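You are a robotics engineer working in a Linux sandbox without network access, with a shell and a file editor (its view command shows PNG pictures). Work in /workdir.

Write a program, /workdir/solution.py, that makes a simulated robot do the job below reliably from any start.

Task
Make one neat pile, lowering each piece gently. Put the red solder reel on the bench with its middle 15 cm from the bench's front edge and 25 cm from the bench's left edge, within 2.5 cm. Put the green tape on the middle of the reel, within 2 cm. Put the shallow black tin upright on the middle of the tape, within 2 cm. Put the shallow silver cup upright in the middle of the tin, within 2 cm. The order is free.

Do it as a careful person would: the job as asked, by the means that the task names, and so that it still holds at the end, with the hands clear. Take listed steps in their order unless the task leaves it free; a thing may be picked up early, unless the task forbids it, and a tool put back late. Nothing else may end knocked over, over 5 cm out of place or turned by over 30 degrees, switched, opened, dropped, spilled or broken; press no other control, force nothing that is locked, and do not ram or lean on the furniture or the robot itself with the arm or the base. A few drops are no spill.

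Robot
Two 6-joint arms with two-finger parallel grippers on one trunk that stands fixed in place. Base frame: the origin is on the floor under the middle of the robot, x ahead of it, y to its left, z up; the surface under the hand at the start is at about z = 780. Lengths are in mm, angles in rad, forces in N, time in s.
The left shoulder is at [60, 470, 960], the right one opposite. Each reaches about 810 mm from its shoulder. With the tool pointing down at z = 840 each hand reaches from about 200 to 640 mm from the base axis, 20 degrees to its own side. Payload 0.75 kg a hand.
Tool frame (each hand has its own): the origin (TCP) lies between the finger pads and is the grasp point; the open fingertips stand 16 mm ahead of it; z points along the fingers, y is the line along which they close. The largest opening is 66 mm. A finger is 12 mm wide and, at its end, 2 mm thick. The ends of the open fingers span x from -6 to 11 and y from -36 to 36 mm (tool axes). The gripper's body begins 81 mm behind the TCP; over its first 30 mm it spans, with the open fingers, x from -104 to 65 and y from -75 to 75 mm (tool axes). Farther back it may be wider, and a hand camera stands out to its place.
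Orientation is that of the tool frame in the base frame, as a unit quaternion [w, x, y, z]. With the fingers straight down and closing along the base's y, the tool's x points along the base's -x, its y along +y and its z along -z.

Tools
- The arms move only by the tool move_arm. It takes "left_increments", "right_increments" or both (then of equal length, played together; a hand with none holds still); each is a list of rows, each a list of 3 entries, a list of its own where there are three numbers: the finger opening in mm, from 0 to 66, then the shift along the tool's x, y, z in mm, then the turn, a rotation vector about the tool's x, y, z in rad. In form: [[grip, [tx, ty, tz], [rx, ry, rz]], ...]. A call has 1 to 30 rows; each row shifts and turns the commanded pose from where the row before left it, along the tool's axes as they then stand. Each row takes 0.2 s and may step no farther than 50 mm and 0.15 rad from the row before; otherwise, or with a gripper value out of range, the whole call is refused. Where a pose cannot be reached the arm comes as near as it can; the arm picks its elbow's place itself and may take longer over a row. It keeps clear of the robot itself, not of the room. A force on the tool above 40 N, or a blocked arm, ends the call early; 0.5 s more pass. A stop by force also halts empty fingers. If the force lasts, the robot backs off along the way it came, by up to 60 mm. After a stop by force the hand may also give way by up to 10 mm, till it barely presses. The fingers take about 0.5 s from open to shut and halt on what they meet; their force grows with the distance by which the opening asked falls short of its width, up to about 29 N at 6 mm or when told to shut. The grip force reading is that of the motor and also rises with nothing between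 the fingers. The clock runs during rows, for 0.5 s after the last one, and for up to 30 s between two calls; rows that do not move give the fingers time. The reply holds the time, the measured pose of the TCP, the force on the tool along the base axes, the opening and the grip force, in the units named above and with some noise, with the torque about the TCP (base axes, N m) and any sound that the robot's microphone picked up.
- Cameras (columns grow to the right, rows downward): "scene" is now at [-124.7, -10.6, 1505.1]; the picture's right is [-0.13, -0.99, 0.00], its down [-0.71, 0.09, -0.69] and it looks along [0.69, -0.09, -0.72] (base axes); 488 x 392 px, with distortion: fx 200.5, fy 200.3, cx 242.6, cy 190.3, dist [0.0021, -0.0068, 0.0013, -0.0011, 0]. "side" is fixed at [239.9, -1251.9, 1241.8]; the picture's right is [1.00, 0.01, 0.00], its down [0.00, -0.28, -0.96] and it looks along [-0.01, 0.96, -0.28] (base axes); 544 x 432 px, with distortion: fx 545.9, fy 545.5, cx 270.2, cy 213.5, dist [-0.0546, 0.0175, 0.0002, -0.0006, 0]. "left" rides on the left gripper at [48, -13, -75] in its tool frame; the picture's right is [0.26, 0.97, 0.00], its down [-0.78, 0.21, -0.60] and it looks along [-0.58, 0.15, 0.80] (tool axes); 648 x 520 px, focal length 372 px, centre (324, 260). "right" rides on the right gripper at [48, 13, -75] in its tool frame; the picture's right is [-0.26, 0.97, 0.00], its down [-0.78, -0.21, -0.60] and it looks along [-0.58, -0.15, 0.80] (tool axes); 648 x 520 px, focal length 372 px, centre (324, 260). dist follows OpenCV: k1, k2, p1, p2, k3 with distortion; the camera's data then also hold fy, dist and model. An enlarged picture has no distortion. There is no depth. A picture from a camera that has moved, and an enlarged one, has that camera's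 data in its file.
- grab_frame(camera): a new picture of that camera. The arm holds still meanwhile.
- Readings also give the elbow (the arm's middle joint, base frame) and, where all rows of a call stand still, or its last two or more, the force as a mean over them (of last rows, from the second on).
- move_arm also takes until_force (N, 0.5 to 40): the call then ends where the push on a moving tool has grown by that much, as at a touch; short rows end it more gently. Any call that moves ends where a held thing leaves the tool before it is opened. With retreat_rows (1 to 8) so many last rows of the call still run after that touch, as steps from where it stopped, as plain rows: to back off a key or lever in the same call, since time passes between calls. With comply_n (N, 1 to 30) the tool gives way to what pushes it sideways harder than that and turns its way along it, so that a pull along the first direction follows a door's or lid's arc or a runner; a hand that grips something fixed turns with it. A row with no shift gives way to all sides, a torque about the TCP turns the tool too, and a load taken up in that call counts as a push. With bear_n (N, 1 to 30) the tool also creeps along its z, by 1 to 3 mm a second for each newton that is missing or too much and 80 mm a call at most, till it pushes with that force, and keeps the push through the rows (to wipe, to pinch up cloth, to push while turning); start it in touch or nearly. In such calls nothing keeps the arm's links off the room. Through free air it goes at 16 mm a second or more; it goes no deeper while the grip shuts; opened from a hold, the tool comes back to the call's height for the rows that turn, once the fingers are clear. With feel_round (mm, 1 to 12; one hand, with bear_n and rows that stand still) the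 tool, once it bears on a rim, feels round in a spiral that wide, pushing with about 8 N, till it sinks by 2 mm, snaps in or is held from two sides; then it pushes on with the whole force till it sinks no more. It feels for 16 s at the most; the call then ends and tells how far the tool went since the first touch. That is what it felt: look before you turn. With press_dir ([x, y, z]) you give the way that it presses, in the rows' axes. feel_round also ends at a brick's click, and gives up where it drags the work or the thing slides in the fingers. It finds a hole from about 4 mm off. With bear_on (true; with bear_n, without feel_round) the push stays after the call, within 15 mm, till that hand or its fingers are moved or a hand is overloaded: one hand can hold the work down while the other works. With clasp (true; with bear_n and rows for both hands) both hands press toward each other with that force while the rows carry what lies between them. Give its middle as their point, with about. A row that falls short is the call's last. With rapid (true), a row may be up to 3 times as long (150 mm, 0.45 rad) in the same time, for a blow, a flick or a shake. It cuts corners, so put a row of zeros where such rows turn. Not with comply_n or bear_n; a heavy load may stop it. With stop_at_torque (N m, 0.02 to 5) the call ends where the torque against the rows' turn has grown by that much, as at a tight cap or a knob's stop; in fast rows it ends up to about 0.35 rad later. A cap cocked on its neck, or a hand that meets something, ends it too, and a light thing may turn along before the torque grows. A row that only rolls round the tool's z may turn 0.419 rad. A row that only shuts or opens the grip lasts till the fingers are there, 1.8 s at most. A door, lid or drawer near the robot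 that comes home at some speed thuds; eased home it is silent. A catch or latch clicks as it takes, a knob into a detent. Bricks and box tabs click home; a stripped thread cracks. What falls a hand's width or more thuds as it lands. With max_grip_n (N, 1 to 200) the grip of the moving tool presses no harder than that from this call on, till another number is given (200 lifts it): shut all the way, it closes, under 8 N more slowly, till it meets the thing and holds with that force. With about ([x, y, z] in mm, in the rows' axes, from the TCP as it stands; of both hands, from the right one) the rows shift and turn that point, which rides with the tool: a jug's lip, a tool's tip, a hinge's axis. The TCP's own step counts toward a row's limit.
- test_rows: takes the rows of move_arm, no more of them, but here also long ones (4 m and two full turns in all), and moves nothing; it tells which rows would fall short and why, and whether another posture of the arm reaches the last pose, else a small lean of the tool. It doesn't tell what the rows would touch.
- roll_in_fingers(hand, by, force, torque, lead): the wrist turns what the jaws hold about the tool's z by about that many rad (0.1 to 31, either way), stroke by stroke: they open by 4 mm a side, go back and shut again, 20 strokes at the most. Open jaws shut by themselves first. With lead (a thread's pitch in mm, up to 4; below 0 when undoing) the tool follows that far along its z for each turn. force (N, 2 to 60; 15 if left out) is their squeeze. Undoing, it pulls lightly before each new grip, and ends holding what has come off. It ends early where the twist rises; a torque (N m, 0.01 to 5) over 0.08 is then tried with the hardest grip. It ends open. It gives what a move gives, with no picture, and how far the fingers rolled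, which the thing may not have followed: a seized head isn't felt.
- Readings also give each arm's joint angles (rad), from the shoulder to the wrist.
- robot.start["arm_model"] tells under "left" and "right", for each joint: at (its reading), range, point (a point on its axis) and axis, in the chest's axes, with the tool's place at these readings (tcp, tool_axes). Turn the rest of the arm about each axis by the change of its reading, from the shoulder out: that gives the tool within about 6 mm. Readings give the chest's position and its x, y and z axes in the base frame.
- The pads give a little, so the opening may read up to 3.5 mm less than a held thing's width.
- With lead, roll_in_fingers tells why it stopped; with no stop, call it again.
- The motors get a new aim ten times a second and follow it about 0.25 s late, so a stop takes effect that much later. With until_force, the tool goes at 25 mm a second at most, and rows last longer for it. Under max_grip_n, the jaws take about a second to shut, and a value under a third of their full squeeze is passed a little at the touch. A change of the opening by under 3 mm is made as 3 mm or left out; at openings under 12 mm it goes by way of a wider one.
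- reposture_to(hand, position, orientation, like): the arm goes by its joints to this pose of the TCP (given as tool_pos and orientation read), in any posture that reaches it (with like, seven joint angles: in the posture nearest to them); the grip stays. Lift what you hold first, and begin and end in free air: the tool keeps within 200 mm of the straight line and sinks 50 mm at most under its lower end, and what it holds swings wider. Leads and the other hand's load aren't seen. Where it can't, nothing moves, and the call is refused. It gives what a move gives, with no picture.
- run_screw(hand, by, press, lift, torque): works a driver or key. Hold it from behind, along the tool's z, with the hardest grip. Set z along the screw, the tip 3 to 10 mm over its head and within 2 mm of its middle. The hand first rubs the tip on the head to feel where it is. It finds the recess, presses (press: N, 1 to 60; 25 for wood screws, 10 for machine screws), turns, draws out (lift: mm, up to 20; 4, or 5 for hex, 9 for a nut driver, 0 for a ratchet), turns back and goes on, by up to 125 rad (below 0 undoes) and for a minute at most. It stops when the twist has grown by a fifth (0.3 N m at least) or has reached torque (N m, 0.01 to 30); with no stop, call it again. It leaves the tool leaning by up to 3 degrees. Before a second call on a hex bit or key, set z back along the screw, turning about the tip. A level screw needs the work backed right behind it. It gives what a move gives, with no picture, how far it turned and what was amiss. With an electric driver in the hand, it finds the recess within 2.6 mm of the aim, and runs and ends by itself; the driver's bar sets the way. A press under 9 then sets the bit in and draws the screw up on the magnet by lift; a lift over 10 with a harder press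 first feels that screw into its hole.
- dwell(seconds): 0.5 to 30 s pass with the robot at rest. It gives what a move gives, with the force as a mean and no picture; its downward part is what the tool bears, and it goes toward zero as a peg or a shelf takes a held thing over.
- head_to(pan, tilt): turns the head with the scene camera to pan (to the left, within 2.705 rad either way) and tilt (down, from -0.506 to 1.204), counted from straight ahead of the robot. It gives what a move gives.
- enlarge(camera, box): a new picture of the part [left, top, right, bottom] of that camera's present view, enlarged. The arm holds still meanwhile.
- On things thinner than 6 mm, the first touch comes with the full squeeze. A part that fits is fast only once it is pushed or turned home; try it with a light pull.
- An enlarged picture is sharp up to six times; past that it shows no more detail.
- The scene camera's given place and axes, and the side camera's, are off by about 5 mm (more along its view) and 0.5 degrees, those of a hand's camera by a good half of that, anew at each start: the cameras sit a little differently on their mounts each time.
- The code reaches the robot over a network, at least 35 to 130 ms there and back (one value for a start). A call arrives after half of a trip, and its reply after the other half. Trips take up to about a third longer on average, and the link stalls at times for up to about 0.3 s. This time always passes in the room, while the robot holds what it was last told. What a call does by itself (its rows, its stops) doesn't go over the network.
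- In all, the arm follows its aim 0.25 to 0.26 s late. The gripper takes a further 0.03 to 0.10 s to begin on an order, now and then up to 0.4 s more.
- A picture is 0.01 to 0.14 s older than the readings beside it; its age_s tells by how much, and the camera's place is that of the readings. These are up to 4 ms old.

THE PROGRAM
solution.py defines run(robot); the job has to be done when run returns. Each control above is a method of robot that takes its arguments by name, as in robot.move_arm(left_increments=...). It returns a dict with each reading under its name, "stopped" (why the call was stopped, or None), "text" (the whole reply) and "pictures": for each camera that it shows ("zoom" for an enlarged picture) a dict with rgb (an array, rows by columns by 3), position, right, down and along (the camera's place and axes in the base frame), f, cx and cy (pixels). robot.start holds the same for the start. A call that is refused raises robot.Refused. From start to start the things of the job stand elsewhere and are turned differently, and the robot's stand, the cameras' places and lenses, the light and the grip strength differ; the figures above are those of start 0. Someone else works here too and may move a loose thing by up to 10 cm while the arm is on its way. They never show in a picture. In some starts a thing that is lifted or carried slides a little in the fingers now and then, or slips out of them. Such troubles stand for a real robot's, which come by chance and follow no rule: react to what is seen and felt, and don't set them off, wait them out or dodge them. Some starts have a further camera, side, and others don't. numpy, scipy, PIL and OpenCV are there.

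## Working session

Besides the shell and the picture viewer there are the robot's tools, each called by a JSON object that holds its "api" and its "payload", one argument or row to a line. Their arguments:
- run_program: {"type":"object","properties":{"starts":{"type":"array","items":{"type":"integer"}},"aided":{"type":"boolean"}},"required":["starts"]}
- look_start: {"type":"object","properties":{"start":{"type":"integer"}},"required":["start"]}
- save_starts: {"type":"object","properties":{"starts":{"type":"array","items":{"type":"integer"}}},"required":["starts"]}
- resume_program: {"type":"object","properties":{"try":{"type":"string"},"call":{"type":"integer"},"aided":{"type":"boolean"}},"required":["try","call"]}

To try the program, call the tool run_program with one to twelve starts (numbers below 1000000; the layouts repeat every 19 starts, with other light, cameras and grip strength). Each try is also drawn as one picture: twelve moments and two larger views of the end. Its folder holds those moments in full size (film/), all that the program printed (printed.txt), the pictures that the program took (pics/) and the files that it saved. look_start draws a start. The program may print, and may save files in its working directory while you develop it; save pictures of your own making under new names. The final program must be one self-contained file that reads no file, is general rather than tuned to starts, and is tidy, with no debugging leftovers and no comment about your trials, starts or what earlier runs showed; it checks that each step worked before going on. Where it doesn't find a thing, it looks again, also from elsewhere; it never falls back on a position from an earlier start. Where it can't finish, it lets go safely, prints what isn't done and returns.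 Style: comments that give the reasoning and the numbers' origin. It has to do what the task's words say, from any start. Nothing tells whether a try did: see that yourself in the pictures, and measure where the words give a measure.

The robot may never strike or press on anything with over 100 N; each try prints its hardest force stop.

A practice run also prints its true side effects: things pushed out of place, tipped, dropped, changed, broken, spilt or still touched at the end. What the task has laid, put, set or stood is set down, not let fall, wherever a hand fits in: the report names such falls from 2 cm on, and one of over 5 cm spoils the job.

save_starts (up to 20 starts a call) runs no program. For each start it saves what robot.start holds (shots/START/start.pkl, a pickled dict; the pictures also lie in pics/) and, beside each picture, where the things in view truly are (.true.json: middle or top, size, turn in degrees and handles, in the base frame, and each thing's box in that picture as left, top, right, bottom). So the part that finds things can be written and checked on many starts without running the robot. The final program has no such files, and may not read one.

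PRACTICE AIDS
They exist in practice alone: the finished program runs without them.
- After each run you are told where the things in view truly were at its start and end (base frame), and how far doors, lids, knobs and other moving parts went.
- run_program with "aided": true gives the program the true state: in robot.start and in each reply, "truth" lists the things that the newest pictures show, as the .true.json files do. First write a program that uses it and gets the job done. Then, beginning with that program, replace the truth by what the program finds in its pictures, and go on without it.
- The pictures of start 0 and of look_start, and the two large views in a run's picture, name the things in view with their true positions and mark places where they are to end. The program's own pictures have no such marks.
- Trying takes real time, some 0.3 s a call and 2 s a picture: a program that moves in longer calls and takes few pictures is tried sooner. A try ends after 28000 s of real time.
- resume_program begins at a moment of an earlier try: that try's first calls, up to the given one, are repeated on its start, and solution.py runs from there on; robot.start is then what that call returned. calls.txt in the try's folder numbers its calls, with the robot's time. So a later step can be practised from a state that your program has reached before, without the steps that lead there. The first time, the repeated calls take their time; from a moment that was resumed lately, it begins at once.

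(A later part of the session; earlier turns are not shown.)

{"api": "run_program", "payload": {
  "starts": [138,139,140,141,142,143,144,145,146,147]
}}

```text
start 138: the program ran to its end; ended at 298 s after 187 calls; force stops 0; side effects: none; picture: runs/027_start138/film.png
truly, at the start (base frame, mm): reel of solder wire middle [446.0, -54.0, 794.0], turned 170.0 degrees; bench front strip top [365.0, -600.0, 780.0], turned -90.0 degrees; insulating tape middle [322.0, 66.0, 789.0], turned -29.0 degrees; black parts tin middle [386.0, -179.0, 791.0], turned -104.0 degrees; tip cleaner cup middle [336.0, -286.0, 791.0], turned 58.0 degrees; sponge middle [510.0, 90.0, 796.0]; dusting brush middle [537.0, -110.0, 788.0], turned -89.0 degrees; pliers middle [547.0, -339.0, 788.0], turned -106.0 degrees; green penlight cell middle [540.0, -520.0, 787.0], turned -66.0 degrees; mug middle [675.0, 105.0, 827.0], turned 110.0 degrees; flux brush middle [635.0, -350.0, 788.0], turned -77.0 degrees; blown glass fuse middle [670.0, -50.0, 783.0], turned -50.0 degrees; glass fuse middle [666.0, -100.0, 783.0], turned -70.0 degrees; bulged brown capacitor middle [698.0, -6.0, 789.0], turned -130.0 degrees; white penlight cell middle [548.0, -582.0, 787.0], turned -138.0 degrees; ceramic fuse middle [662.0, -150.0, 783.0], turned -90.0 degrees
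truly, at the end (base frame, mm): reel of solder wire middle [393.0, -89.0, 794.0], turned 170.0 degrees; bench front strip top [365.0, -600.0, 780.0], turned -90.0 degrees; insulating tape middle [404.0, -82.0, 817.0], turned -47.0 degrees; black parts tin middle [404.0, -82.0, 838.0], turned -97.0 degrees; tip cleaner cup middle [403.0, -82.0, 842.0], turned 74.0 degrees; green penlight cell middle [540.0, -520.0, 787.0], turned -66.0 degrees; white penlight cell middle [548.0, -582.0, 787.0], turned -138.0 degrees; pliers middle [547.0, -339.0, 788.0], turned -106.0 degrees; sponge middle [510.0, 90.0, 796.0]; cross screwdriver middle [625.0, -565.0, 795.0], turned -107.0 degrees; flux brush middle [635.0, -350.0, 788.0], turned -77.0 degrees; green timing board middle [580.0, -760.0, 785.0], turned -90.0 degrees
truly, parts that move: desk fan vanes turns from 0 (shut) to 180 (open) degrees: 0 at the start, 0 to 0 on the way, 0 at the end; desk fan speed dial turns from 0 (shut) to 120 (open) degrees: 0 at the start, 0 to 0 on the way, 0 at the end; top drawer chest drawer slides from 0 (shut) to 315 (open) mm: 0 at the start, 0 to 0 on the way, 0 at the end; second drawer chest drawer slides from 0 (shut) to 315 (open) mm: 0 at the start, 0 to 0 on the way, 0 at the end
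The pile stands at its place.

start 139: the program ran to its end; ended at 312 s after 199 calls; force stops 0; side effects: none; picture: runs/027_start139/film.png
truly, at the start (base frame, mm): reel of solder wire middle [399.0, 52.0, 794.0], turned 107.0 degrees; bench front strip top [365.0, -550.0, 780.0], turned -90.0 degrees; insulating tape middle [294.0, 102.0, 789.0], turned -10.0 degrees; black parts tin middle [448.0, -173.0, 791.0], turned -84.0 degrees; tip cleaner cup middle [315.0, -189.0, 791.0], turned 1.0 degrees; sponge middle [510.0, 140.0, 796.0]; pliers middle [547.0, -289.0, 788.0], turned -106.0 degrees; dusting brush middle [537.0, -60.0, 788.0], turned -89.0 degrees; flux brush middle [635.0, -300.0, 788.0], turned -77.0 degrees; green penlight cell middle [540.0, -470.0, 787.0], turned -66.0 degrees; block battery middle [685.0, -165.0, 804.0], turned -55.0 degrees; ceramic fuse middle [662.0, -100.0, 783.0], turned -90.0 degrees; mug middle [675.0, 155.0, 827.0], turned 110.0 degrees; glass fuse middle [666.0, -50.0, 783.0], turned -70.0 degrees; blown glass fuse middle [670.0, 0.0, 783.0], turned -50.0 degrees; big black capacitor middle [702.0, -94.0, 791.0], turned -70.0 degrees
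truly, at the end (base frame, mm): reel of solder wire middle [395.0, -17.0, 794.0], turned 76.0 degrees; bench front strip top [365.0, -550.0, 780.0], turned -90.0 degrees; insulating tape middle [400.0, -31.0, 817.0], turned -6.0 degrees; black parts tin middle [401.0, -33.0, 838.0], turned -76.0 degrees; tip cleaner cup middle [400.0, -32.0, 842.0], turned 4.0 degrees; green penlight cell middle [540.0, -470.0, 787.0], turned -66.0 degrees; white penlight cell middle [548.0, -532.0, 787.0], turned -138.0 degrees; sponge middle [510.0, 140.0, 796.0]; pliers middle [547.0, -289.0, 788.0], turned -106.0 degrees; cross screwdriver middle [625.0, -515.0, 795.0], turned -107.0 degrees; green timing board middle [580.0, -710.0, 785.0], turned -90.0 degrees; flux brush middle [635.0, -300.0, 788.0], turned -77.0 degrees; mug middle [675.0, 155.0, 827.0], turned 110.0 degrees
truly, parts that move: top drawer chest drawer slides from 0 (shut) to 315 (open) mm: 0 at the start, 0 to 0 on the way, 0 at the end
Starting over with the reel: the reel is not where it was seen.
The pile stands at its place.

start 140: the program ran to its end; ended at 289 s after 196 calls; force stops 0; side effects: none; picture: runs/027_start140/film.png
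truly, at the start (base frame, mm): reel of solder wire middle [377.0, 10.0, 794.0], turned -90.0 degrees; bench front strip top [315.0, -600.0, 780.0], turned -90.0 degrees; insulating tape middle [266.0, 43.0, 789.0], turned 123.0 degrees; black parts tin middle [313.0, -265.0, 791.0], turned 163.0 degrees; tip cleaner cup middle [243.0, -136.0, 791.0], turned -178.0 degrees; sponge middle [460.0, 90.0, 796.0]; pliers middle [497.0, -339.0, 788.0], turned -106.0 degrees; dusting brush middle [487.0, -110.0, 788.0], turned -89.0 degrees; desk fan vanes middle [728.0, -400.0, 1045.0], turned to 0.0 degrees (shut 0.0, open 180.0); flux brush middle [585.0, -350.0, 788.0], turned -77.0 degrees; mug middle [625.0, 105.0, 827.0], turned 110.0 degrees; green penlight cell middle [490.0, -520.0, 787.0], turned -66.0 degrees; blown glass fuse middle [620.0, -50.0, 783.0], turned -50.0 degrees; block battery middle [635.0, -215.0, 804.0], turned -55.0 degrees; bulged brown capacitor middle [648.0, -6.0, 789.0], turned -130.0 degrees; glass fuse middle [616.0, -100.0, 783.0], turned -70.0 degrees
truly, at the end (base frame, mm): reel of solder wire middle [357.0, -93.0, 794.0], turned -119.0 degrees; bench front strip top [315.0, -600.0, 780.0], turned -90.0 degrees; insulating tape middle [356.0, -80.0, 817.0], turned 132.0 degrees; black parts tin middle [356.0, -79.0, 838.0], turned 178.0 degrees; tip cleaner cup middle [357.0, -78.0, 842.0], turned -139.0 degrees; green penlight cell middle [490.0, -520.0, 787.0], turned -66.0 degrees; white penlight cell middle [498.0, -582.0, 787.0], turned -138.0 degrees; pliers middle [497.0, -339.0, 788.0], turned -106.0 degrees; cross screwdriver middle [575.0, -565.0, 795.0], turned -107.0 degrees; sponge middle [460.0, 90.0, 796.0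]; flux brush middle [585.0, -350.0, 788.0], turned -77.0 degrees; desk fan vanes middle [728.0, -400.0, 1045.0], turned to 0.0 degrees (shut 0.0, open 180.0); green timing board middle [530.0, -760.0, 785.0], turned -90.0 degrees; desk fan speed dial middle [700.0, -400.0, 827.0], turned to 0.0 degrees (shut 0.0, open 120.0); mug middle [625.0, 105.0, 827.0], turned 110.0 degrees
truly, parts that move: desk fan vanes turns from 0 (shut) to 180 (open) degrees: 0 at the start, 0 to 0 on the way, 0 at the end; desk fan speed dial turns from 0 (shut) to 120 (open) degrees: 0 at the start, 0 to 0 on the way, 0 at the end; top drawer chest drawer slides from 0 (shut) to 315 (open) mm: 0 at the start, 0 to 0 on the way, 0 at the end; second drawer chest drawer slides from 0 (shut) to 315 (open) mm: 0 at the start, 0 to 0 on the way, 0 at the end
The pile stands at its place.

start 141: the program ran to its end; ended at 314 s after 221 calls; force stops 0; side effects: none; picture: runs/027_start141/film.png
truly, at the start (base frame, mm): reel of solder wire middle [377.0, 60.0, 794.0], turned -90.0 degrees; bench front strip top [315.0, -550.0, 780.0], turned -90.0 degrees; insulating tape middle [235.0, 3.0, 789.0], turned -93.0 degrees; black parts tin middle [344.0, -287.0, 791.0], turned -24.0 degrees; tip cleaner cup middle [227.0, -164.0, 791.0], turned 95.0 degrees; sponge middle [460.0, 140.0, 796.0]; dusting brush middle [487.0, -60.0, 788.0], turned -89.0 degrees; pliers middle [497.0, -289.0, 788.0], turned -106.0 degrees; green penlight cell middle [490.0, -470.0, 787.0], turned -66.0 degrees; flux brush middle [585.0, -300.0, 788.0], turned -77.0 degrees; white penlight cell middle [498.0, -532.0, 787.0], turned -138.0 degrees; blown glass fuse middle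 [620.0, 0.0, 783.0], turned -50.0 degrees; mug middle [625.0, 155.0, 827.0], turned 110.0 degrees; glass fuse middle [616.0, -50.0, 783.0], turned -70.0 degrees; cross screwdriver middle [575.0, -515.0, 795.0], turned -107.0 degrees; bulged brown capacitor middle [648.0, 44.0, 789.0], turned -130.0 degrees
truly, at the end (base frame, mm): reel of solder wire middle [351.0, -40.0, 794.0], turned -98.0 degrees; bench front strip top [315.0, -550.0, 780.0], turned -90.0 degrees; insulating tape middle [345.0, -28.0, 817.0], turned -34.0 degrees; black parts tin middle [344.0, -26.0, 838.0], turned 6.0 degrees; tip cleaner cup middle [343.0, -25.0, 842.0], turned 164.0 degrees; green penlight cell middle [490.0, -470.0, 787.0], turned -66.0 degrees; white penlight cell middle [498.0, -532.0, 787.0], turned -138.0 degrees; sponge middle [460.0, 140.0, 796.0]; cross screwdriver middle [575.0, -515.0, 795.0], turned -107.0 degrees; pliers middle [497.0, -289.0, 788.0], turned -106.0 degrees; green timing board middle [530.0, -710.0, 785.0], turned -90.0 degrees; flux brush middle [585.0, -300.0, 788.0], turned -77.0 degrees; mug middle [625.0, 155.0, 827.0], turned 110.0 degrees; desk fan vanes middle [728.0, -350.0, 1045.0], turned to 0.0 degrees (shut 0.0, open 180.0); desk fan speed dial middle [700.0, -350.0, 827.0], turned to 0.0 degrees (shut 0.0, open 120.0)
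truly, parts that move: desk fan vanes turns from 0 (shut) to 180 (open) degrees: 0 at the start, 0 to 0 on the way, 0 at the end; desk fan speed dial turns from 0 (shut) to 120 (open) degrees: 0 at the start, 0 to 0 on the way, 0 at the end; top drawer chest drawer slides from 0 (shut) to 315 (open) mm: 0 at the start, 0 to 0 on the way, 0 at the end; second drawer chest drawer slides from 0 (shut) to 315 (open) mm: 0 at the start, 0 to 0 on the way, 0 at the end
The pile stands at its place.

start 142: the program ran to its end; ended at 315 s after 195 calls; force stops 0; side effects: none; picture: runs/027_start142/film.png
truly, at the start (base frame, mm): reel of solder wire middle [402.0, 96.0, 794.0], turned 16.0 degrees; bench front strip top [365.0, -600.0, 780.0], turned -90.0 degrees; insulating tape middle [302.0, -12.0, 789.0], turned -171.0 degrees; black parts tin middle [433.0, -218.0, 791.0], turned 176.0 degrees; tip cleaner cup middle [318.0, -301.0, 791.0], turned 4.0 degrees; sponge middle [510.0, 90.0, 796.0]; dusting brush middle [537.0, -110.0, 788.0], turned -89.0 degrees; pliers middle [547.0, -339.0, 788.0], turned -106.0 degrees; mug middle [675.0, 105.0, 827.0], turned 110.0 degrees; blown glass fuse middle [670.0, -50.0, 783.0], turned -50.0 degrees; flux brush middle [635.0, -350.0, 788.0], turned -77.0 degrees; green penlight cell middle [540.0, -520.0, 787.0], turned -66.0 degrees; bulged brown capacitor middle [698.0, -6.0, 789.0], turned -130.0 degrees; glass fuse middle [666.0, -100.0, 783.0], turned -70.0 degrees; ceramic fuse middle [662.0, -150.0, 783.0], turned -90.0 degrees; dark blue capacitor middle [692.0, -106.0, 788.0], turned 25.0 degrees
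truly, at the end (base frame, mm): reel of solder wire middle [403.0, -71.0, 794.0], turned 29.0 degrees; bench front strip top [365.0, -600.0, 780.0], turned -90.0 degrees; insulating tape middle [398.0, -80.0, 817.0], turned 177.0 degrees; black parts tin middle [398.0, -78.0, 838.0], turned -170.0 degrees; tip cleaner cup middle [397.0, -77.0, 842.0], turned 23.0 degrees; green penlight cell middle [540.0, -520.0, 787.0], turned -66.0 degrees; white penlight cell middle [548.0, -582.0, 787.0], turned -138.0 degrees; pliers middle [547.0, -339.0, 788.0], turned -106.0 degrees; sponge middle [510.0, 90.0, 796.0]; cross screwdriver middle [625.0, -565.0, 795.0], turned -107.0 degrees; flux brush middle [635.0, -350.0, 788.0], turned -77.0 degrees; green timing board middle [580.0, -760.0, 785.0], turned -90.0 degrees
truly, parts that move: desk fan vanes turns from 0 (shut) to 180 (open) degrees: 0 at the start, 0 to 0 on the way, 0 at the end; top drawer chest drawer slides from 0 (shut) to 315 (open) mm: 0 at the start, 0 to 0 on the way, 0 at the end
The pile stands at its place.

start 143: the program ran to its end; ended at 365 s after 268 calls; force stops 0; side effects: none; picture: runs/027_start143/film.png
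truly, at the start (base frame, mm): reel of solder wire middle [362.0, 149.0, 794.0], turned 87.0 degrees; bench front strip top [315.0, -500.0, 780.0], turned -90.0 degrees; insulating tape middle [272.0, 174.0, 789.0], turned -98.0 degrees; black parts tin middle [293.0, -79.0, 791.0], turned 72.0 degrees; tip cleaner cup middle [232.0, 20.0, 791.0], turned -100.0 degrees; sponge middle [460.0, 190.0, 796.0]; dusting brush middle [487.0, -10.0, 788.0], turned -89.0 degrees; mug middle [625.0, 205.0, 827.0], turned 110.0 degrees; pliers middle [497.0, -239.0, 788.0], turned -106.0 degrees; blue relay middle [769.0, 179.0, 945.0], turned -58.0 degrees; ten ohm resistor middle [768.0, 213.0, 869.0], turned -151.0 degrees; bulged brown capacitor middle [648.0, 94.0, 789.0], turned -130.0 degrees; top left small parts cabinet drawer middle [813.0, 195.0, 1028.0], slid to 0.0 (shut 0.0, open 125.0); blown glass fuse middle [620.0, 50.0, 783.0], turned -50.0 degrees; second left small parts cabinet drawer middle [813.0, 195.0, 955.0], slid to 0.0 (shut 0.0, open 125.0); ceramic fuse middle [612.0, -50.0, 783.0], turned -90.0 degrees
truly, at the end (base frame, mm): reel of solder wire middle [346.0, 31.0, 794.0], turned 68.0 degrees; bench front strip top [315.0, -500.0, 780.0], turned -90.0 degrees; insulating tape middle [350.0, 18.0, 817.0], turned -125.0 degrees; black parts tin middle [348.0, 20.0, 838.0], turned 67.0 degrees; tip cleaner cup middle [347.0, 19.0, 842.0], turned -156.0 degrees; white penlight cell middle [498.0, -482.0, 787.0], turned -138.0 degrees; green penlight cell middle [490.0, -420.0, 787.0], turned -66.0 degrees; sponge middle [460.0, 190.0, 796.0]; cross screwdriver middle [575.0, -465.0, 795.0], turned -107.0 degrees; green timing board middle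 [530.0, -660.0, 785.0], turned -90.0 degrees; pliers middle [497.0, -239.0, 788.0], turned -106.0 degrees; mug middle [625.0, 205.0, 827.0], turned 110.0 degrees; cement resistor middle [500.0, -770.0, 784.0], turned -20.0 degrees; flux brush middle [585.0, -250.0, 788.0], turned -77.0 degrees; desk fan vanes middle [728.0, -300.0, 1045.0], turned to 0.0 degrees (shut 0.0, open 180.0); dusting brush middle [487.0, -10.0, 788.0], turned -89.0 degrees
truly, parts that move: top left small parts cabinet drawer slides from 0 (shut) to 125 (open) mm: 0 at the start, 0 to 0 on the way, 0 at the end; second left small parts cabinet drawer slides from 0 (shut) to 125 (open) mm: 0 at the start, 0 to 0 on the way, 0 at the end; desk fan vanes turns from 0 (shut) to 180 (open) degrees: 0 at the start, 0 to 0 on the way, 0 at the end; desk fan speed dial turns from 0 (shut) to 120 (open) degrees: 0 at the start, 0 to 0 on the way, 0 at the end; top drawer chest drawer slides from 0 (shut) to 315 (open) mm: 0 at the start, 0 to 0 on the way, 0 at the end; second drawer chest drawer slides from 0 (shut) to 315 (open) mm: 0 at the start, 0 to 0 on the way, 0 at the end
Starting over with the tape: the reel is not where it was seen.
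The pile stands at its place.

start 144: the program ran to its end; ended at 317 s after 215 calls; force stops 0; side effects: none; picture: runs/027_start144/film.png
truly, at the start (base frame, mm): reel of solder wire middle [272.0, 120.0, 794.0], turned 98.0 degrees; bench front strip top [315.0, -550.0, 780.0], turned -90.0 degrees; insulating tape middle [245.0, 5.0, 789.0], turned 43.0 degrees; black parts tin middle [373.0, -172.0, 791.0], turned -103.0 degrees; tip cleaner cup middle [247.0, -218.0, 791.0], turned -91.0 degrees; sponge middle [460.0, 140.0, 796.0]; dusting brush middle [487.0, -60.0, 788.0], turned -89.0 degrees; pliers middle [497.0, -289.0, 788.0], turned -106.0 degrees; mug middle [625.0, 155.0, 827.0], turned 110.0 degrees; flux brush middle [585.0, -300.0, 788.0], turned -77.0 degrees; blown glass fuse middle [620.0, 0.0, 783.0], turned -50.0 degrees; bulged brown capacitor middle [648.0, 44.0, 789.0], turned -130.0 degrees; green penlight cell middle [490.0, -470.0, 787.0], turned -66.0 degrees; glass fuse middle [616.0, -50.0, 783.0], turned -70.0 degrees; ceramic fuse middle [612.0, -100.0, 783.0], turned -90.0 degrees; dark blue capacitor middle [642.0, -56.0, 788.0], turned 25.0 degrees
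truly, at the end (base frame, mm): reel of solder wire middle [345.0, -23.0, 794.0], turned 85.0 degrees; bench front strip top [315.0, -550.0, 780.0], turned -90.0 degrees; insulating tape middle [352.0, -32.0, 817.0], turned 104.0 degrees; black parts tin middle [352.0, -29.0, 838.0], turned -89.0 degrees; tip cleaner cup middle [353.0, -29.0, 842.0], turned -40.0 degrees; green penlight cell middle [490.0, -470.0, 787.0], turned -66.0 degrees; white penlight cell middle [498.0, -532.0, 787.0], turned -138.0 degrees; sponge middle [460.0, 140.0, 796.0]; cross screwdriver middle [575.0, -515.0, 795.0], turned -107.0 degrees; pliers middle [497.0, -289.0, 788.0], turned -106.0 degrees; green timing board middle [530.0, -710.0, 785.0], turned -90.0 degrees; flux brush middle [585.0, -300.0, 788.0], turned -77.0 degrees; mug middle [625.0, 155.0, 827.0], turned 110.0 degrees; desk fan vanes middle [728.0, -350.0, 1045.0], turned to 0.0 degrees (shut 0.0, open 180.0); desk fan speed dial middle [700.0, -350.0, 827.0], turned to 0.0 degrees (shut 0.0, open 120.0); cement resistor middle [500.0, -820.0, 784.0], turned -20.0 degrees
truly, parts that move: desk fan vanes turns from 0 (shut) to 180 (open) degrees: 0 at the start, 0 to 0 on the way, 0 at the end; desk fan speed dial turns from 0 (shut) to 120 (open) degrees: 0 at the start, 0 to 0 on the way, 0 at the end; top drawer chest drawer slides from 0 (shut) to 315 (open) mm: 0 at the start, 0 to 0 on the way, 0 at the end
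Starting over with the reel: the reel is not where it was seen.
The pile stands at its place.

start 145: the program ran to its end; ended at 320 s after 214 calls; force stops 0; side effects: none; picture: runs/027_start145/film.png
truly, at the start (base frame, mm): reel of solder wire middle [335.0, 82.0, 794.0], turned -5.0 degrees; bench front strip top [315.0, -600.0, 780.0], turned -90.0 degrees; insulating tape middle [235.0, 34.0, 789.0], turned 116.0 degrees; black parts tin middle [310.0, -270.0, 791.0], turned 24.0 degrees; tip cleaner cup middle [228.0, -110.0, 791.0], turned 76.0 degrees; sponge middle [460.0, 90.0, 796.0]; dusting brush middle [487.0, -110.0, 788.0], turned -89.0 degrees; pliers middle [497.0, -339.0, 788.0], turned -106.0 degrees; mug middle [625.0, 105.0, 827.0], turned 110.0 degrees; blown glass fuse middle [620.0, -50.0, 783.0], turned -50.0 degrees; bulged brown capacitor middle [648.0, -6.0, 789.0], turned -130.0 degrees; flux brush middle [585.0, -350.0, 788.0], turned -77.0 degrees; glass fuse middle [616.0, -100.0, 783.0], turned -70.0 degrees; green penlight cell middle [490.0, -520.0, 787.0], turned -66.0 degrees; desk fan vanes middle [728.0, -400.0, 1045.0], turned to 0.0 degrees (shut 0.0, open 180.0); dark blue capacitor middle [642.0, -105.0, 788.0], turned 25.0 degrees
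truly, at the end (base frame, mm): reel of solder wire middle [361.0, -75.0, 794.0], turned -15.0 degrees; bench front strip top [315.0, -600.0, 780.0], turned -90.0 degrees; insulating tape middle [351.0, -78.0, 817.0], turned 168.0 degrees; black parts tin middle [350.0, -75.0, 838.0], turned 39.0 degrees; tip cleaner cup middle [349.0, -75.0, 842.0], turned 132.0 degrees; green penlight cell middle [490.0, -520.0, 787.0], turned -66.0 degrees; white penlight cell middle [498.0, -582.0, 787.0], turned -138.0 degrees; pliers middle [497.0, -339.0, 788.0], turned -106.0 degrees; cross screwdriver middle [575.0, -565.0, 795.0], turned -107.0 degrees; sponge middle [460.0, 90.0, 796.0]; flux brush middle [585.0, -350.0, 788.0], turned -77.0 degrees; desk fan vanes middle [728.0, -400.0, 1045.0], turned to 0.0 degrees (shut 0.0, open 180.0); green timing board middle [530.0, -760.0, 785.0], turned -90.0 degrees; desk fan speed dial middle [700.0, -400.0, 827.0], turned to 0.0 degrees (shut 0.0, open 120.0); mug middle [625.0, 105.0, 827.0], turned 110.0 degrees
truly, parts that move: desk fan vanes turns from 0 (shut) to 180 (open) degrees: 0 at the start, 0 to 0 on the way, 0 at the end; desk fan speed dial turns from 0 (shut) to 120 (open) degrees: 0 at the start, 0 to 0 on the way, 0 at the end; top drawer chest drawer slides from 0 (shut) to 315 (open) mm: 0 at the start, 0 to 0 on the way, 0 at the end
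The pile stands at its place.

start 146: the program ran to its end; ended at 310 s after 215 calls; force stops 0; side effects: none; picture: runs/027_start146/film.png
truly, at the start (base frame, mm): reel of solder wire middle [253.0, 185.0, 794.0], turned 0.0 degrees; bench front strip top [315.0, -500.0, 780.0], turned -90.0 degrees; insulating tape middle [227.0, 77.0, 789.0], turned 77.0 degrees; black parts tin middle [317.0, -160.0, 791.0], turned -103.0 degrees; tip cleaner cup middle [262.0, -30.0, 791.0], turned -73.0 degrees; sponge middle [460.0, 190.0, 796.0]; dusting brush middle [487.0, -10.0, 788.0], turned -89.0 degrees; pliers middle [497.0, -239.0, 788.0], turned -106.0 degrees; mug middle [625.0, 205.0, 827.0], turned 110.0 degrees; flux brush middle [585.0, -250.0, 788.0], turned -77.0 degrees; ceramic fuse middle [612.0, -50.0, 783.0], turned -90.0 degrees; block battery middle [635.0, -115.0, 804.0], turned -55.0 degrees; glass fuse middle [616.0, 0.0, 783.0], turned -70.0 degrees; big black capacitor middle [652.0, -44.0, 791.0], turned -70.0 degrees; bulged brown capacitor middle [648.0, 94.0, 789.0], turned -130.0 degrees; dark blue capacitor middle [642.0, -6.0, 788.0], turned 25.0 degrees
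truly, at the end (base frame, mm): reel of solder wire middle [363.0, 17.0, 794.0], turned -46.0 degrees; bench front strip top [315.0, -500.0, 780.0], turned -90.0 degrees; insulating tape middle [350.0, 18.0, 817.0], turned 17.0 degrees; black parts tin middle [350.0, 18.0, 838.0], turned -95.0 degrees; tip cleaner cup middle [349.0, 17.0, 842.0], turned -83.0 degrees; white penlight cell middle [498.0, -482.0, 787.0], turned -138.0 degrees; green penlight cell middle [490.0, -420.0, 787.0], turned -66.0 degrees; sponge middle [460.0, 190.0, 796.0]; cross screwdriver middle [575.0, -465.0, 795.0], turned -107.0 degrees; green timing board middle [530.0, -660.0, 785.0], turned -90.0 degrees; pliers middle [497.0, -239.0, 788.0], turned -106.0 degrees; mug middle [625.0, 205.0, 827.0], turned 110.0 degrees; cement resistor middle [500.0, -770.0, 784.0], turned -20.0 degrees; flux brush middle [585.0, -250.0, 788.0], turned -77.0 degrees; desk fan vanes middle [728.0, -300.0, 1045.0], turned to 0.0 degrees (shut 0.0, open 180.0); desk fan speed dial middle [700.0, -300.0, 827.0], turned to 0.0 degrees (shut 0.0, open 120.0)
truly, parts that move: desk fan vanes turns from 0 (shut) to 180 (open) degrees: 0 at the start, 0 to 0 on the way, 0 at the end; desk fan speed dial turns from 0 (shut) to 120 (open) degrees: 0 at the start, 0 to 0 on the way, 0 at the end; top drawer chest drawer slides from 0 (shut) to 315 (open) mm: 0 at the start, 0 to 0 on the way, 0 at the end; second drawer chest drawer slides from 0 (shut) to 315 (open) mm: 0 at the start, 0 to 0 on the way, 0 at the end
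The pile stands at its place.

start 147: the program ran to its end; ended at 296 s after 221 calls; force stops 0; side effects: none; picture: runs/027_start147/film.png
truly, at the start (base frame, mm): reel of solder wire middle [335.0, 39.0, 794.0], turned -168.0 degrees; bench front strip top [315.0, -550.0, 780.0], turned -90.0 degrees; insulating tape middle [232.0, 35.0, 789.0], turned 171.0 degrees; black parts tin middle [355.0, -179.0, 791.0], turned -7.0 degrees; tip cleaner cup middle [243.0, -175.0, 791.0], turned 111.0 degrees; pliers middle [497.0, -289.0, 788.0], turned -106.0 degrees; flux brush middle [585.0, -300.0, 788.0], turned -77.0 degrees; desk fan vanes middle [728.0, -350.0, 1045.0], turned to 0.0 degrees (shut 0.0, open 180.0); green penlight cell middle [490.0, -470.0, 787.0], turned -66.0 degrees; sponge middle [460.0, 140.0, 796.0]; desk fan speed dial middle [700.0, -350.0, 827.0], turned to 0.0 degrees (shut 0.0, open 120.0); block battery middle [635.0, -165.0, 804.0], turned -55.0 degrees; cross screwdriver middle [575.0, -515.0, 795.0], turned -107.0 degrees; white penlight cell middle [498.0, -532.0, 787.0], turned -138.0 degrees; dusting brush middle [487.0, -60.0, 788.0], turned -89.0 degrees; desk fan middle [770.0, -350.0, 979.0], turned -90.0 degrees
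truly, at the end (base frame, mm): reel of solder wire middle [341.0, -43.0, 794.0], turned -149.0 degrees; bench front strip top [315.0, -550.0, 780.0], turned -90.0 degrees; insulating tape middle [348.0, -28.0, 817.0], turned 159.0 degrees; black parts tin middle [347.0, -26.0, 838.0], turned 7.0 degrees; tip cleaner cup middle [347.0, -25.0, 842.0], turned 163.0 degrees; green penlight cell middle [490.0, -470.0, 787.0], turned -66.0 degrees; white penlight cell middle [498.0, -532.0, 787.0], turned -138.0 degrees; sponge middle [460.0, 140.0, 796.0]; cross screwdriver middle [575.0, -515.0, 795.0], turned -107.0 degrees; pliers middle [497.0, -289.0, 788.0], turned -106.0 degrees; flux brush middle [585.0, -300.0, 788.0], turned -77.0 degrees; green timing board middle [530.0, -710.0, 785.0], turned -90.0 degrees; mug middle [625.0, 155.0, 827.0], turned 110.0 degrees; desk fan vanes middle [728.0, -350.0, 1045.0], turned to 0.0 degrees (shut 0.0, open 180.0); desk fan speed dial middle [700.0, -350.0, 827.0], turned to 0.0 degrees (shut 0.0, open 120.0)
truly, parts that move: desk fan vanes turns from 0 (shut) to 180 (open) degrees: 0 at the start, 0 to 0 on the way, 0 at the end; desk fan speed dial turns from 0 (shut) to 120 (open) degrees: 0 at the start, 0 to 0 on the way, 0 at the end
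The pile stands at its place.
```

```bash
cd /workdir && cmp solution.py final_v3.py && echo same && cat meas.py && printf '%s\n' "138 365 -600 393 -89 170 404 -82 404 -82 403 -82" "139 365 -550 395 -17 76 400 -31 401 -33 400 -32" "140 315 -600 357 -93 -119 356 -80 356 -79 357 -78" "141 315 -550 351 -40 -98 345 -28 344 -26 343 -25" "142 365 -600 403 -71 29 398 -80 398 -78 397 -77" "143 315 -500 346 31 68 350 18 348 20 347 19" "144 315 -550 345 -23 85 352 -32 352 -29 353 -29" "145 315 -600 361 -75 -15 351 -78 350 -75 349 -75" "146 315 -500 363 17 -46 350 18 350 18 349 17" "147 315 -550 341 -43 -149 348 -28 347 -26 347 -25" | python3 meas.py
```

```text
same
import numpy as np,sys
for l in sys.stdin:
    s,sx,sy,rx,ry,yaw,*v=map(float,l.split());P=np.reshape(v,(3,2));g=np.array([sx+35,sy+520]);m=np.array([rx,ry]);y=np.radians(yaw)
    ax=m-np.array([[np.cos(y),-np.sin(y)],[np.sin(y),np.cos(y)]])@[10.3,7.3];n=np.linalg.norm
    print(int(s),f'reel {n(ax-g):.0f} (box {n(m-g):.0f})  tape {n(P[0]-ax):.0f} (box {n(P[0]-m):.0f})  tin {n(P[1]-P[0]):.0f}  cup {n(P[2]-P[1]):.0f}')
138 reel 6 (box 11)  tape 2 (box 13)  tin 0  cup 1
139 reel 1 (box 14)  tape 2 (box 15)  tin 2  cup 1
140 reel 6 (box 15)  tape 1 (box 13)  tin 1  cup 1
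141 reel 5 (box 10)  tape 1 (box 13)  tin 2  cup 1
142 reel 3 (box 9)  tape 2 (box 10)  tin 2  cup 1
143 reel 2 (box 12)  tape 1 (box 14)  tin 3  cup 1
144 reel 4 (box 9)  tape 2 (box 11)  tin 3  cup 1
145 reel 1 (box 12)  tape 2 (box 10)  tin 3  cup 1
146 reel 1 (box 13)  tape 1 (box 13)  tin 0  cup 1
147 reel 4 (box 16)  tape 4 (box 17)  tin 2  cup 1
```

```bash
cd /workdir && sed -n 1,420p solution.py
```

```text
"""Piles the solder reel, the tape, the tin and the cup at the asked place on the bench.

Before every move the head camera finds all four pieces, and the next move follows from what
it sees. So each step is checked, and a piece that slipped or was moved is simply taken again.

The arms' readings are off by up to a centimetre and some degrees, so every grasp and every
setting down is steered by the hand's own camera. All pieces are round and of known size:
fitting their circles to the edges of one picture gives their place and their tilt.

Lengths are in mm and angles in rad.
"""
import contextlib
import copy
import itertools
from typing import NamedTuple

import cv2
import numpy as np
from scipy.ndimage import maximum_filter, minimum_filter, uniform_filter1d
from scipy.spatial import cKDTree
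from scipy.spatial.transform import Rotation

BENCH_Z = 780.0
FROM_FRONT, FROM_LEFT = 150.0, 250.0  # the place that the task gives for the reel
AHEAD, LEFT, UP = np.eye(3)


class Shape(NamedTuple):
    """A round piece. Circles are (radius, height over its top), measured in close pictures."""
    name: str
    colour: str
    height: float
    outer: float
    inner: float
    edges: tuple  # circles that show as edges
    skin: tuple   # circles on which its colour shows


REEL = Shape("reel", "red", 28, 27.8, 7.5,
             ((27.8, 0), (7.5, 0), (27.8, -26.5)), ((18, 0), (26.5, -26)))
TAPE = Shape("tape", "green", 19, 30.9, 17,
             ((30.9, 0), (20.3, 0), (17, 0), (17, -18.9), (30.9, -19)), ((25.5, 0), (30.9, -14)))
TIN = Shape("tin", "black", 22, 36.9, 34.9,
            ((36.9, 0), (34.9, 0), (33.85, -18.9), (36.9, -21)), ((34.5, -9), (36.9, -10)))
CUP = Shape("cup", "silver", 22, 30.9, 28.75,
            ((30.9, -0.2), (28.75, 0), (28.75, -18.4), (30.9, -21.3)),
            ((12, -18.4), (22, -18.4), (28.75, -9)))
PILE = (REEL, TAPE, TIN, CUP)  # from the bottom up
TIN_FLOOR = 3.5  # thickness of the tin's floor


class Spot(NamedTuple):
    """Where a piece is: the middle of its top, its axis, and how well a picture bears it out."""
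    shape: Shape
    top: np.ndarray
    axis: np.ndarray = UP
    fit: float = 0.0

    @property
    def foot(self):
        return self.top - self.shape.height * self.axis

    @property
    def leans(self):
        """Level pieces read up to 4 degrees of tilt; one that leans on another has 15 or more."""
        return self.axis[2] < np.cos(np.radians(9))

    def shifted(self, by):
        return self._replace(top=self.top + by)

    def points(self, circles):
        """Points round the given circles of the piece: circles by points by 3."""
        axes = swing(UP, self.axis)
        return np.array([self.top + (r * RING + h * UP) @ axes.T for r, h in circles])


class Setback(Exception):
    """A step did not work. The job goes on from a new look at the bench."""


# ---------------------------------------------------------------- geometry

ANGLES = np.linspace(0, 2 * np.pi, 120, endpoint=False)
RING = np.column_stack([np.cos(ANGLES), np.sin(ANGLES), 0 * ANGLES])


def unit(v):
    return v / (np.linalg.norm(v, axis=-1, keepdims=True) + 1e-12)


def turn(rotvec):
    return Rotation.from_rotvec(rotvec).as_matrix()


def rotvec(matrix):
    return Rotation.from_matrix(matrix).as_rotvec()


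def swing(a, b):
    """The smallest turn that takes direction a to direction b."""
    across = np.cross(a, b)
    return turn(unit(across) * np.arctan2(np.linalg.norm(across), a @ b))


def apart(a, b):
    """Distance as seen from above."""
    return np.linalg.norm((a - b)[..., :2], axis=-1)


def resting(shape, point, level=BENCH_Z):
    """A piece that stands at a point's x and y with its foot at this level."""
    return Spot(shape, np.array([point[0], point[1], level + shape.height]))


def seat(support, shape):
    """The level at which a support bears a piece: its top, or its floor if the piece fits in."""
    if support.shape is TIN and shape.outer < TIN.inner:
        return support.foot[2] + TIN_FLOOR
    return support.top[2]


# ---------------------------------------------------------------- pictures

def sample(image, pixels):
    """The image's values at an array of pixel positions; zero outside the image."""
    flat = pixels.reshape(-1, 2).astype(np.float32)
    # remap takes at most 32767 rows and columns, so the list is folded.
    folded = np.concatenate([flat, np.zeros((-len(flat) % 1000, 2), np.float32)])
    values = cv2.remap(image, folded.reshape(-1, 1000, 2), None, cv2.INTER_LINEAR)
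    return values.reshape(len(folded), -1)[:len(flat)].reshape(pixels.shape[:-1] + image.shape[2:])


def gradients(rgb, blur):
    """Slopes along x and y as a share of the local brightness, so that shade does not matter."""
    smooth = cv2.GaussianBlur(rgb, (0, 0), blur)
    level = cv2.GaussianBlur(smooth.mean(axis=2), (0, 0), 6)[..., None] + 15
    return cv2.Sobel(smooth, -1, 1, 0) / (8 * level), cv2.Sobel(smooth, -1, 0, 1) / (8 * level)


GRAIN = 0.02  # slopes up to this come from the mat's weave and the camera's grain


def edge_field(rgb, blur):
    """Each edge's direction as a doubled angle, so that light-to-dark and dark-to-light agree."""
    gx, gy = gradients(rgb, blur)
    strength = (gx ** 2 + gy ** 2).mean(axis=2, keepdims=True) + GRAIN ** 2
    return np.dstack([(gx ** 2 - gy ** 2).mean(axis=2), (2 * gx * gy).mean(axis=2)]) / strength


class View:
    """A picture without distortion, and the pose of its camera."""

    def __init__(self, picture):
        self.rgb = np.asarray(picture["rgb"], np.float32)
        self.position = np.array(picture["position"], float)
        self.axes = turn(rotvec(np.column_stack([picture[k] for k in ("right", "down", "along")])))
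        self.f = picture["f"]
        self.centre = np.array([picture["cx"], picture["cy"]]) - 0.5
        self.gx, self.gy = gradients(self.rgb, 0.7)
        self.free = np.zeros(self.rgb.shape[:2], np.float32)  # 1 where nothing is in the way
        self.free[3:-3, 3:-3] = 1

    def project(self, points):
        local = (points - self.position) @ self.axes
        return self.centre + self.f * local[..., :2] / np.maximum(local[..., 2:], 1)

    def scale(self, point):
        """Pixels per mm at a point."""
        return self.f / max((point - self.position) @ self.axes[:, 2], 1)

    def turn_about(self, point, rotation):
        self.position = point + rotation @ (self.position - point)
        self.axes = rotation @ self.axes

    def hide(self, points):
        """Leaves the outline of these points, and 3 pixels round it, out of later fits."""
        hull = cv2.convexHull(self.project(points).reshape(-1, 2).round().astype(np.int32))
        cv2.fillConvexPoly(self.free, hull, 0)
        cv2.polylines(self.free, [hull], True, 0, 6)

    def without(self, spots, margin=0.0):
        """This view with these pieces left out of later fits."""
        view = copy.copy(self)
        view.free = self.free.copy()
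        for spot in spots:
            radius = spot.shape.outer + margin
            view.hide(spot.points([(radius, 0), (radius, -spot.shape.height)]))
        return view

    def shows(self, points):
        return sample(self.free, self.project(points)) > 0.99

    def unshaded(self, spot, circles):
        """Which points of these circles the piece itself leaves in sight."""
        eye = (self.position - spot.top) @ swing(UP, spot.axis)
        rows = []
        for r, h in circles:
            ray = eye - (r * RING + h * UP)
            at_top = apart(r * RING, ray * h / ray[:, 2:])  # where the ray passes the top
            if h > -1:
                rows.append(np.ones(len(RING), bool))
            elif r <= spot.shape.inner:
                rows.append(at_top < spot.shape.inner - 0.7)
            else:
                rows.append((at_top > spot.shape.outer + 0.7) & ((ray * RING).sum(axis=1) > 0))
        return np.array(rows)

    def in_sight(self, spot, circles):
        return self.unshaded(spot, circles) & self.shows(spot.points(circles))


def normals(pixels):
    along = unit(np.roll(pixels, -1, axis=1) - np.roll(pixels, 1, axis=1))
    return np.stack([along[..., 1], -along[..., 0]], axis=-1)


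def edge_peaks(view, pixels, span):
    """Looks across projected circles: the offsets tried, and how surely an edge lies at each."""
    across = normals(pixels)[:, :, None]
    offsets = np.arange(-span, span + 0.1, 0.5)
    probes = pixels[:, :, None] + across * offsets[:, None]
    gx, gy = sample(view.gx, probes), sample(view.gy, probes)
    right = uniform_filter1d(gx * across[..., :1] + gy * across[..., 1:], 3, axis=1, mode="wrap")
    right = (right ** 2).mean(axis=-1)
    wrong = ((gx * across[..., 1:] - gy * across[..., :1]) ** 2).mean(axis=-1)
    peak = right >= maximum_filter(right, (1, 1, 3))
    sure = right / (right + 4 * wrong + GRAIN ** 2) * peak * (sample(view.free, probes) > 0.99)
    return offsets, sure.reshape(-1, len(offsets))


def refine(view, spot, loose_z, loose_tilt):
    """Pulls a piece's circles onto the edges near them, through ever narrower windows.

    loose_z and loose_tilt tell how far its height and its axis are in doubt. The fit that
    comes back is the share of its visible circles that lies on edges.
    """
    circles, axes = spot.shape.edges, swing(UP, spot.axis)
    prior = np.diag(np.array([20, 20, loose_z, loose_tilt, loose_tilt], float) ** -2)

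    def posed(x):
        return Spot(spot.shape, spot.top + x[:3], axes @ unit(np.array([x[3], x[4], 1])))

    x = np.zeros(5)
    for window in (1.6, 1.1, 0.8, 0.55, 0.4, 0.3):  # mm; the thin walls are 2 mm wide
        window = max(window * view.scale(spot.top), 0.8)
        pixels = view.project(posed(x).points(circles))
        seen = view.in_sight(posed(x), circles).ravel()
        offsets, sure = edge_peaks(view, pixels, np.ceil(3 * window + 1))
        moved = np.array([view.project(posed(x + 1e-3 * e).points(circles)) for e in np.eye(5)])
        slopes = 1e3 * ((moved - pixels) * normals(pixels)).sum(axis=-1).reshape(5, -1).T
        step = np.zeros(5)
        for _ in range(8):
            pull = sure * np.exp(-0.5 * ((offsets - (slopes @ step)[:, None]) / window) ** 2)
            total = pull.sum(axis=1) + 1e-9
            # Three neighbours share one smoothed slope, so each counts a third.
            weight = seen * total / (total + 0.5) / (3 * window ** 2)
            step = np.linalg.solve(slopes.T @ (slopes * weight[:, None]) + prior,
                                   slopes.T @ (weight * (pull @ offsets) / total) - prior @ x)
        x += step
    return posed(x)._replace(fit=(pull.max(axis=1) * seen).sum() / max(seen.sum(), 35))


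def search(view, poses, reach, keep=3):
    """The likeliest places of a piece on a grid within reach (in x, y) of any of these poses."""
    reach = np.broadcast_to(reach, 2)
    pitch = max(1.0, np.sqrt(reach.prod()) / 100)
    field = edge_field(view.rgb, max(0.7, 0.5 * pitch * view.scale(poses[0].top)))
    field = np.dstack([field * view.free[..., None], view.free])
    xs, ys = (np.arange(-r, r + 0.1, pitch) for r in reach)
    shifts = np.stack(np.meshgrid(xs, ys, [0.0], indexing="ij"), axis=-1)[:, :, 0]
    found = []
    for pose in poses:
        points = pose.points(pose.shape.edges)
        chosen = view.unshaded(pose, pose.shape.edges) & (np.arange(len(RING)) % 3 == 0)
        sums = np.zeros(shifts.shape[:2] + (2,))
        for point, (nx, ny) in zip(points[chosen], normals(view.project(points))[chosen]):
            values = sample(field, view.project(point + shifts))
            sums += values @ np.array([[nx * nx - ny * ny, 0], [2 * nx * ny, 0], [0, 1]])
        score = sums[..., 0] / (sums[..., 1] + 15)  # the 15 holds back scraps of a circle
        peaks = np.argwhere(score >= maximum_filter(score, 5))
        peaks = sorted(map(tuple, peaks), key=lambda i: -score[i])[:4 * keep]
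        found += [pose.shifted(shifts[i])._replace(fit=score[i]) for i in peaks]
    found.sort(key=lambda place: -place.fit)
    if reach.max() > 12:  # any nearer, no other thing can be taken for the piece
        found = (place for place in found if has_colour(view, place))
    return list(itertools.islice(found, keep))


def has_colour(view, spot):
    """Whether enough of what shows of a piece at this spot has that piece's colour."""
    points = spot.points(spot.shape.skin)[view.in_sight(spot, spot.shape.skin)]
    if len(points) < 10:
        return False
    r, g, b = sample(view.rgb, view.project(points)).T + 5
    # Glare pales red and green to a lead of 20 %; a colour cast gives the mat up to 10 %.
    red, green = r > 1.17 * np.maximum(g, b), g > 1.12 * np.maximum(r, b)
    grey, mat = (r + g + b) / 3, np.median(view.rgb[view.free > 0][::16]) + 5
    # The tin mirrors its neighbours' colours, so only its darkness counts. Its floor has nearly
    # the cup's outline, but up to 0.96 of the mat's brightness, where the cup has 1.1 to 3.
    fits = {"red": red, "green": green, "black": grey < 1.15 * mat,
            "silver": ~red & ~green & (grey > 1.03 * mat)}
    return fits[spot.shape.colour].mean() > 0.4


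GOOD_FIT = 0.44  # pieces score 0.5 to 0.95, chance patterns up to 0.35


def find(view, spot, reach, loose_z, loose_tilt):
    """The piece as the picture shows it near a spot, or None."""
    sight = spot.top - view.position
    # Heights and tilts are tried in steps that move the rim by what refine can take up.
    steps = round(0.5 * loose_z * view.scale(spot.top) * spot.shape.outer / np.linalg.norm(sight))
    depths = np.arange(-steps, steps + 1) * 1.5 * loose_z / max(steps, 1)
    slopes = [(a, b) for a, b in itertools.product(np.arange(-5, 6) / 5, repeat=2)
              if np.hypot(a, b) <= 2 * loose_tilt]
    axes = swing(UP, spot.axis)
    poses = [Spot(spot.shape, spot.top + depth * unit(sight), axes @ unit(np.array([a, b, 1])))
             for depth in depths for a, b in slopes]
    places = [refine(view, place, loose_z, loose_tilt)
              for place in search(view, poses, reach, 3 if len(slopes) == 1 else 8)]
    places = [place for place in places
              if place.fit > GOOD_FIT and abs(place.top[2] - spot.top[2]) < 2.5 * loose_z + 1]

    def evidence(place):  # a scrap of one circle can fit well in a wrong place
        count = view.in_sight(place, place.shape.edges).sum()
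        return place.fit * count / (count + 20)

    return max(places, key=evidence, default=None)


class Edge(NamedTuple):
    """A straight edge: how far it is from some point, the way to it, and how much of it shows."""
    distance: float
    outward: np.ndarray
    fit: float


def straight_edges(view, origin, outward, reach, along):
    """The long straight edges met on going outward from a point on the bench's top, in turn.

    They are looked at from 80 mm before that point to 240 mm after it, in the direction along.
    """
    along = unit(along - (along @ outward) * outward)
    out, run = np.arange(reach), np.arange(-80, 240, 2)[:, None]
    leans = np.arange(-0.16, 0.161, 0.005)  # the bench's turn and the camera's error together
    fits = []
    for lean in leans:
        grid = origin + (out + lean * run)[..., None] * outward + run[..., None] * along
        # Blurring 30 mm along the line and 2.5 across it wipes out the mat's weave.
        slope, _ = gradients(cv2.blur(sample(view.rgb, view.project(grid)), (1, 15)), 2.5)
        strength = (slope ** 2).mean(axis=2)
        sure = strength / (strength + GRAIN ** 2) * (strength >= maximum_filter(strength, (1, 5)))
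        seen = minimum_filter(view.shows(grid), (15, 9))
        hits = (maximum_filter(sure, (1, 3)) * seen).sum(axis=0)
        fits.append(hits / np.maximum(seen.sum(axis=0), 0.4 * len(run)))
    fits, edges = np.array(fits), []
    while fits.max() > 0.46:  # the faint front edge has 0.54 or more, the mat's blotches 0.38
        i, j = np.unravel_index(fits.argmax(), fits.shape)
        # The bench's edges are rounded, and darken about 4 mm before they end.
        edges.append(Edge(out[j] / np.hypot(1, leans[i]) + 4, unit(outward - leans[i] * along),
                          fits[i, j]))
        # Lines that cross or touch this one have only borrowed from it.
        first, last = (out - out[j] + (leans[:, None] - leans[i]) * end for end in run[[0, -1]])
        fits[(first * last <= 0) | (np.minimum(abs(first), abs(last)) < 3)] = 0
    return sorted(edges, key=lambda edge: edge.distance)


def agreeing(edges):
    """The largest group of these edges that lie within 8 mm of one of them."""
    return max(([other for other in edges if abs(other.distance - edge.distance) < 8]
                for edge in edges), key=len, default=[])


# ---------------------------------------------------------------- arms

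JOINTS = [0, 1, 3, 4, 5, 6]  # the readings also list a third joint, which is fixed
FULL_OPENING = 66.0
TIP = np.array([2.5, 0.0, 16.0])  # the middle of the fingertips in the tool frame
WRIST = np.array([-2.5, 0.0, -216.0])  # from the fingertips, by the arm model
# A finger as measured in the hand pictures, with y counted outward from its pad: four edges
# that show well, and the corners of two convex parts that cover it.
FINGER_EDGES = np.array([[(7.7, 0, 16.2), (-2, -0.2, 15.7)], [(7.7, 0, 16.2), (15.5, 4.2, -24)],
                         [(-2, -0.2, 15.7), (-14, 3, -19)], [(7.7, 1.7, 16.2), (16, 18, -24)]])
FINGER_PARTS = (np.array([(8, -0.5, 17), (8, 2, 17), (-2.5, -0.5, 16.5), (-2.5, 2, 16.5),
                          (19.5, 5, -40), (20, 25, -40), (-22, 4, -40), (-28, 5, -60)]),
                np.array([(19.5, 5, -40), (20, 25, -40), (34, 5, -52), (34, 25, -52),
                          (-22, 4, -40), (-28, 5, -60), (20, 5, -66), (20, 30, -66)]))


def both_fingers(points, opening):
    return [(points + [0, opening / 2, 0]) * [1, side, 1] for side in (-1, 1)]


def hand_axes(heading, lean=0.0):
    """Fingers down, the camera looking toward heading and the fingertips leant that way."""
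    return turn(heading * UP) @ np.diag([-1.0, 1.0, -1.0]) @ turn([0, -lean, 0])


class Arm:
    """An arm with its hand and camera.

    Places are in the arm's own frame: that of its readings, with the hand's true slant put
    in. It is up to 2 cm off the head camera's frame, by a shift that changes slowly with posture.
    """

    def __init__(self, robot, side):
        self.robot, self.side = robot, side
        model, chest = robot.start["arm_model"][side], np.array(robot.start["chest position"])
        self.model = (np.array(model["at"])[JOINTS], unit(np.array(model["axis"])[JOINTS]),
                      np.array(model["point"])[JOINTS] + chest, np.array(model["tcp"]) + chest,
                      turn(rotvec(np.transpose(model["tool_axes"]))))
        self.shoulder = self.model[2][1]
        self.joints = self.model[0]
        self.read(robot.start)
        self.aim, self.grip = (self.tcp, self.read_axes), FULL_OPENING
        # Friction leaves each joint behind its aim by sag + drag * its way of moving.
        # These are typical values from the readings; every free move corrects them.
        self.sag = np.array([0, -5, 0, 0, -1, 0]) * 1e-3
        self.usual_drag = np.array([2.5, 17, 9, 2.5, 5, 4]) * 1e-3
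        self.drag = self.usual_drag.copy()
```

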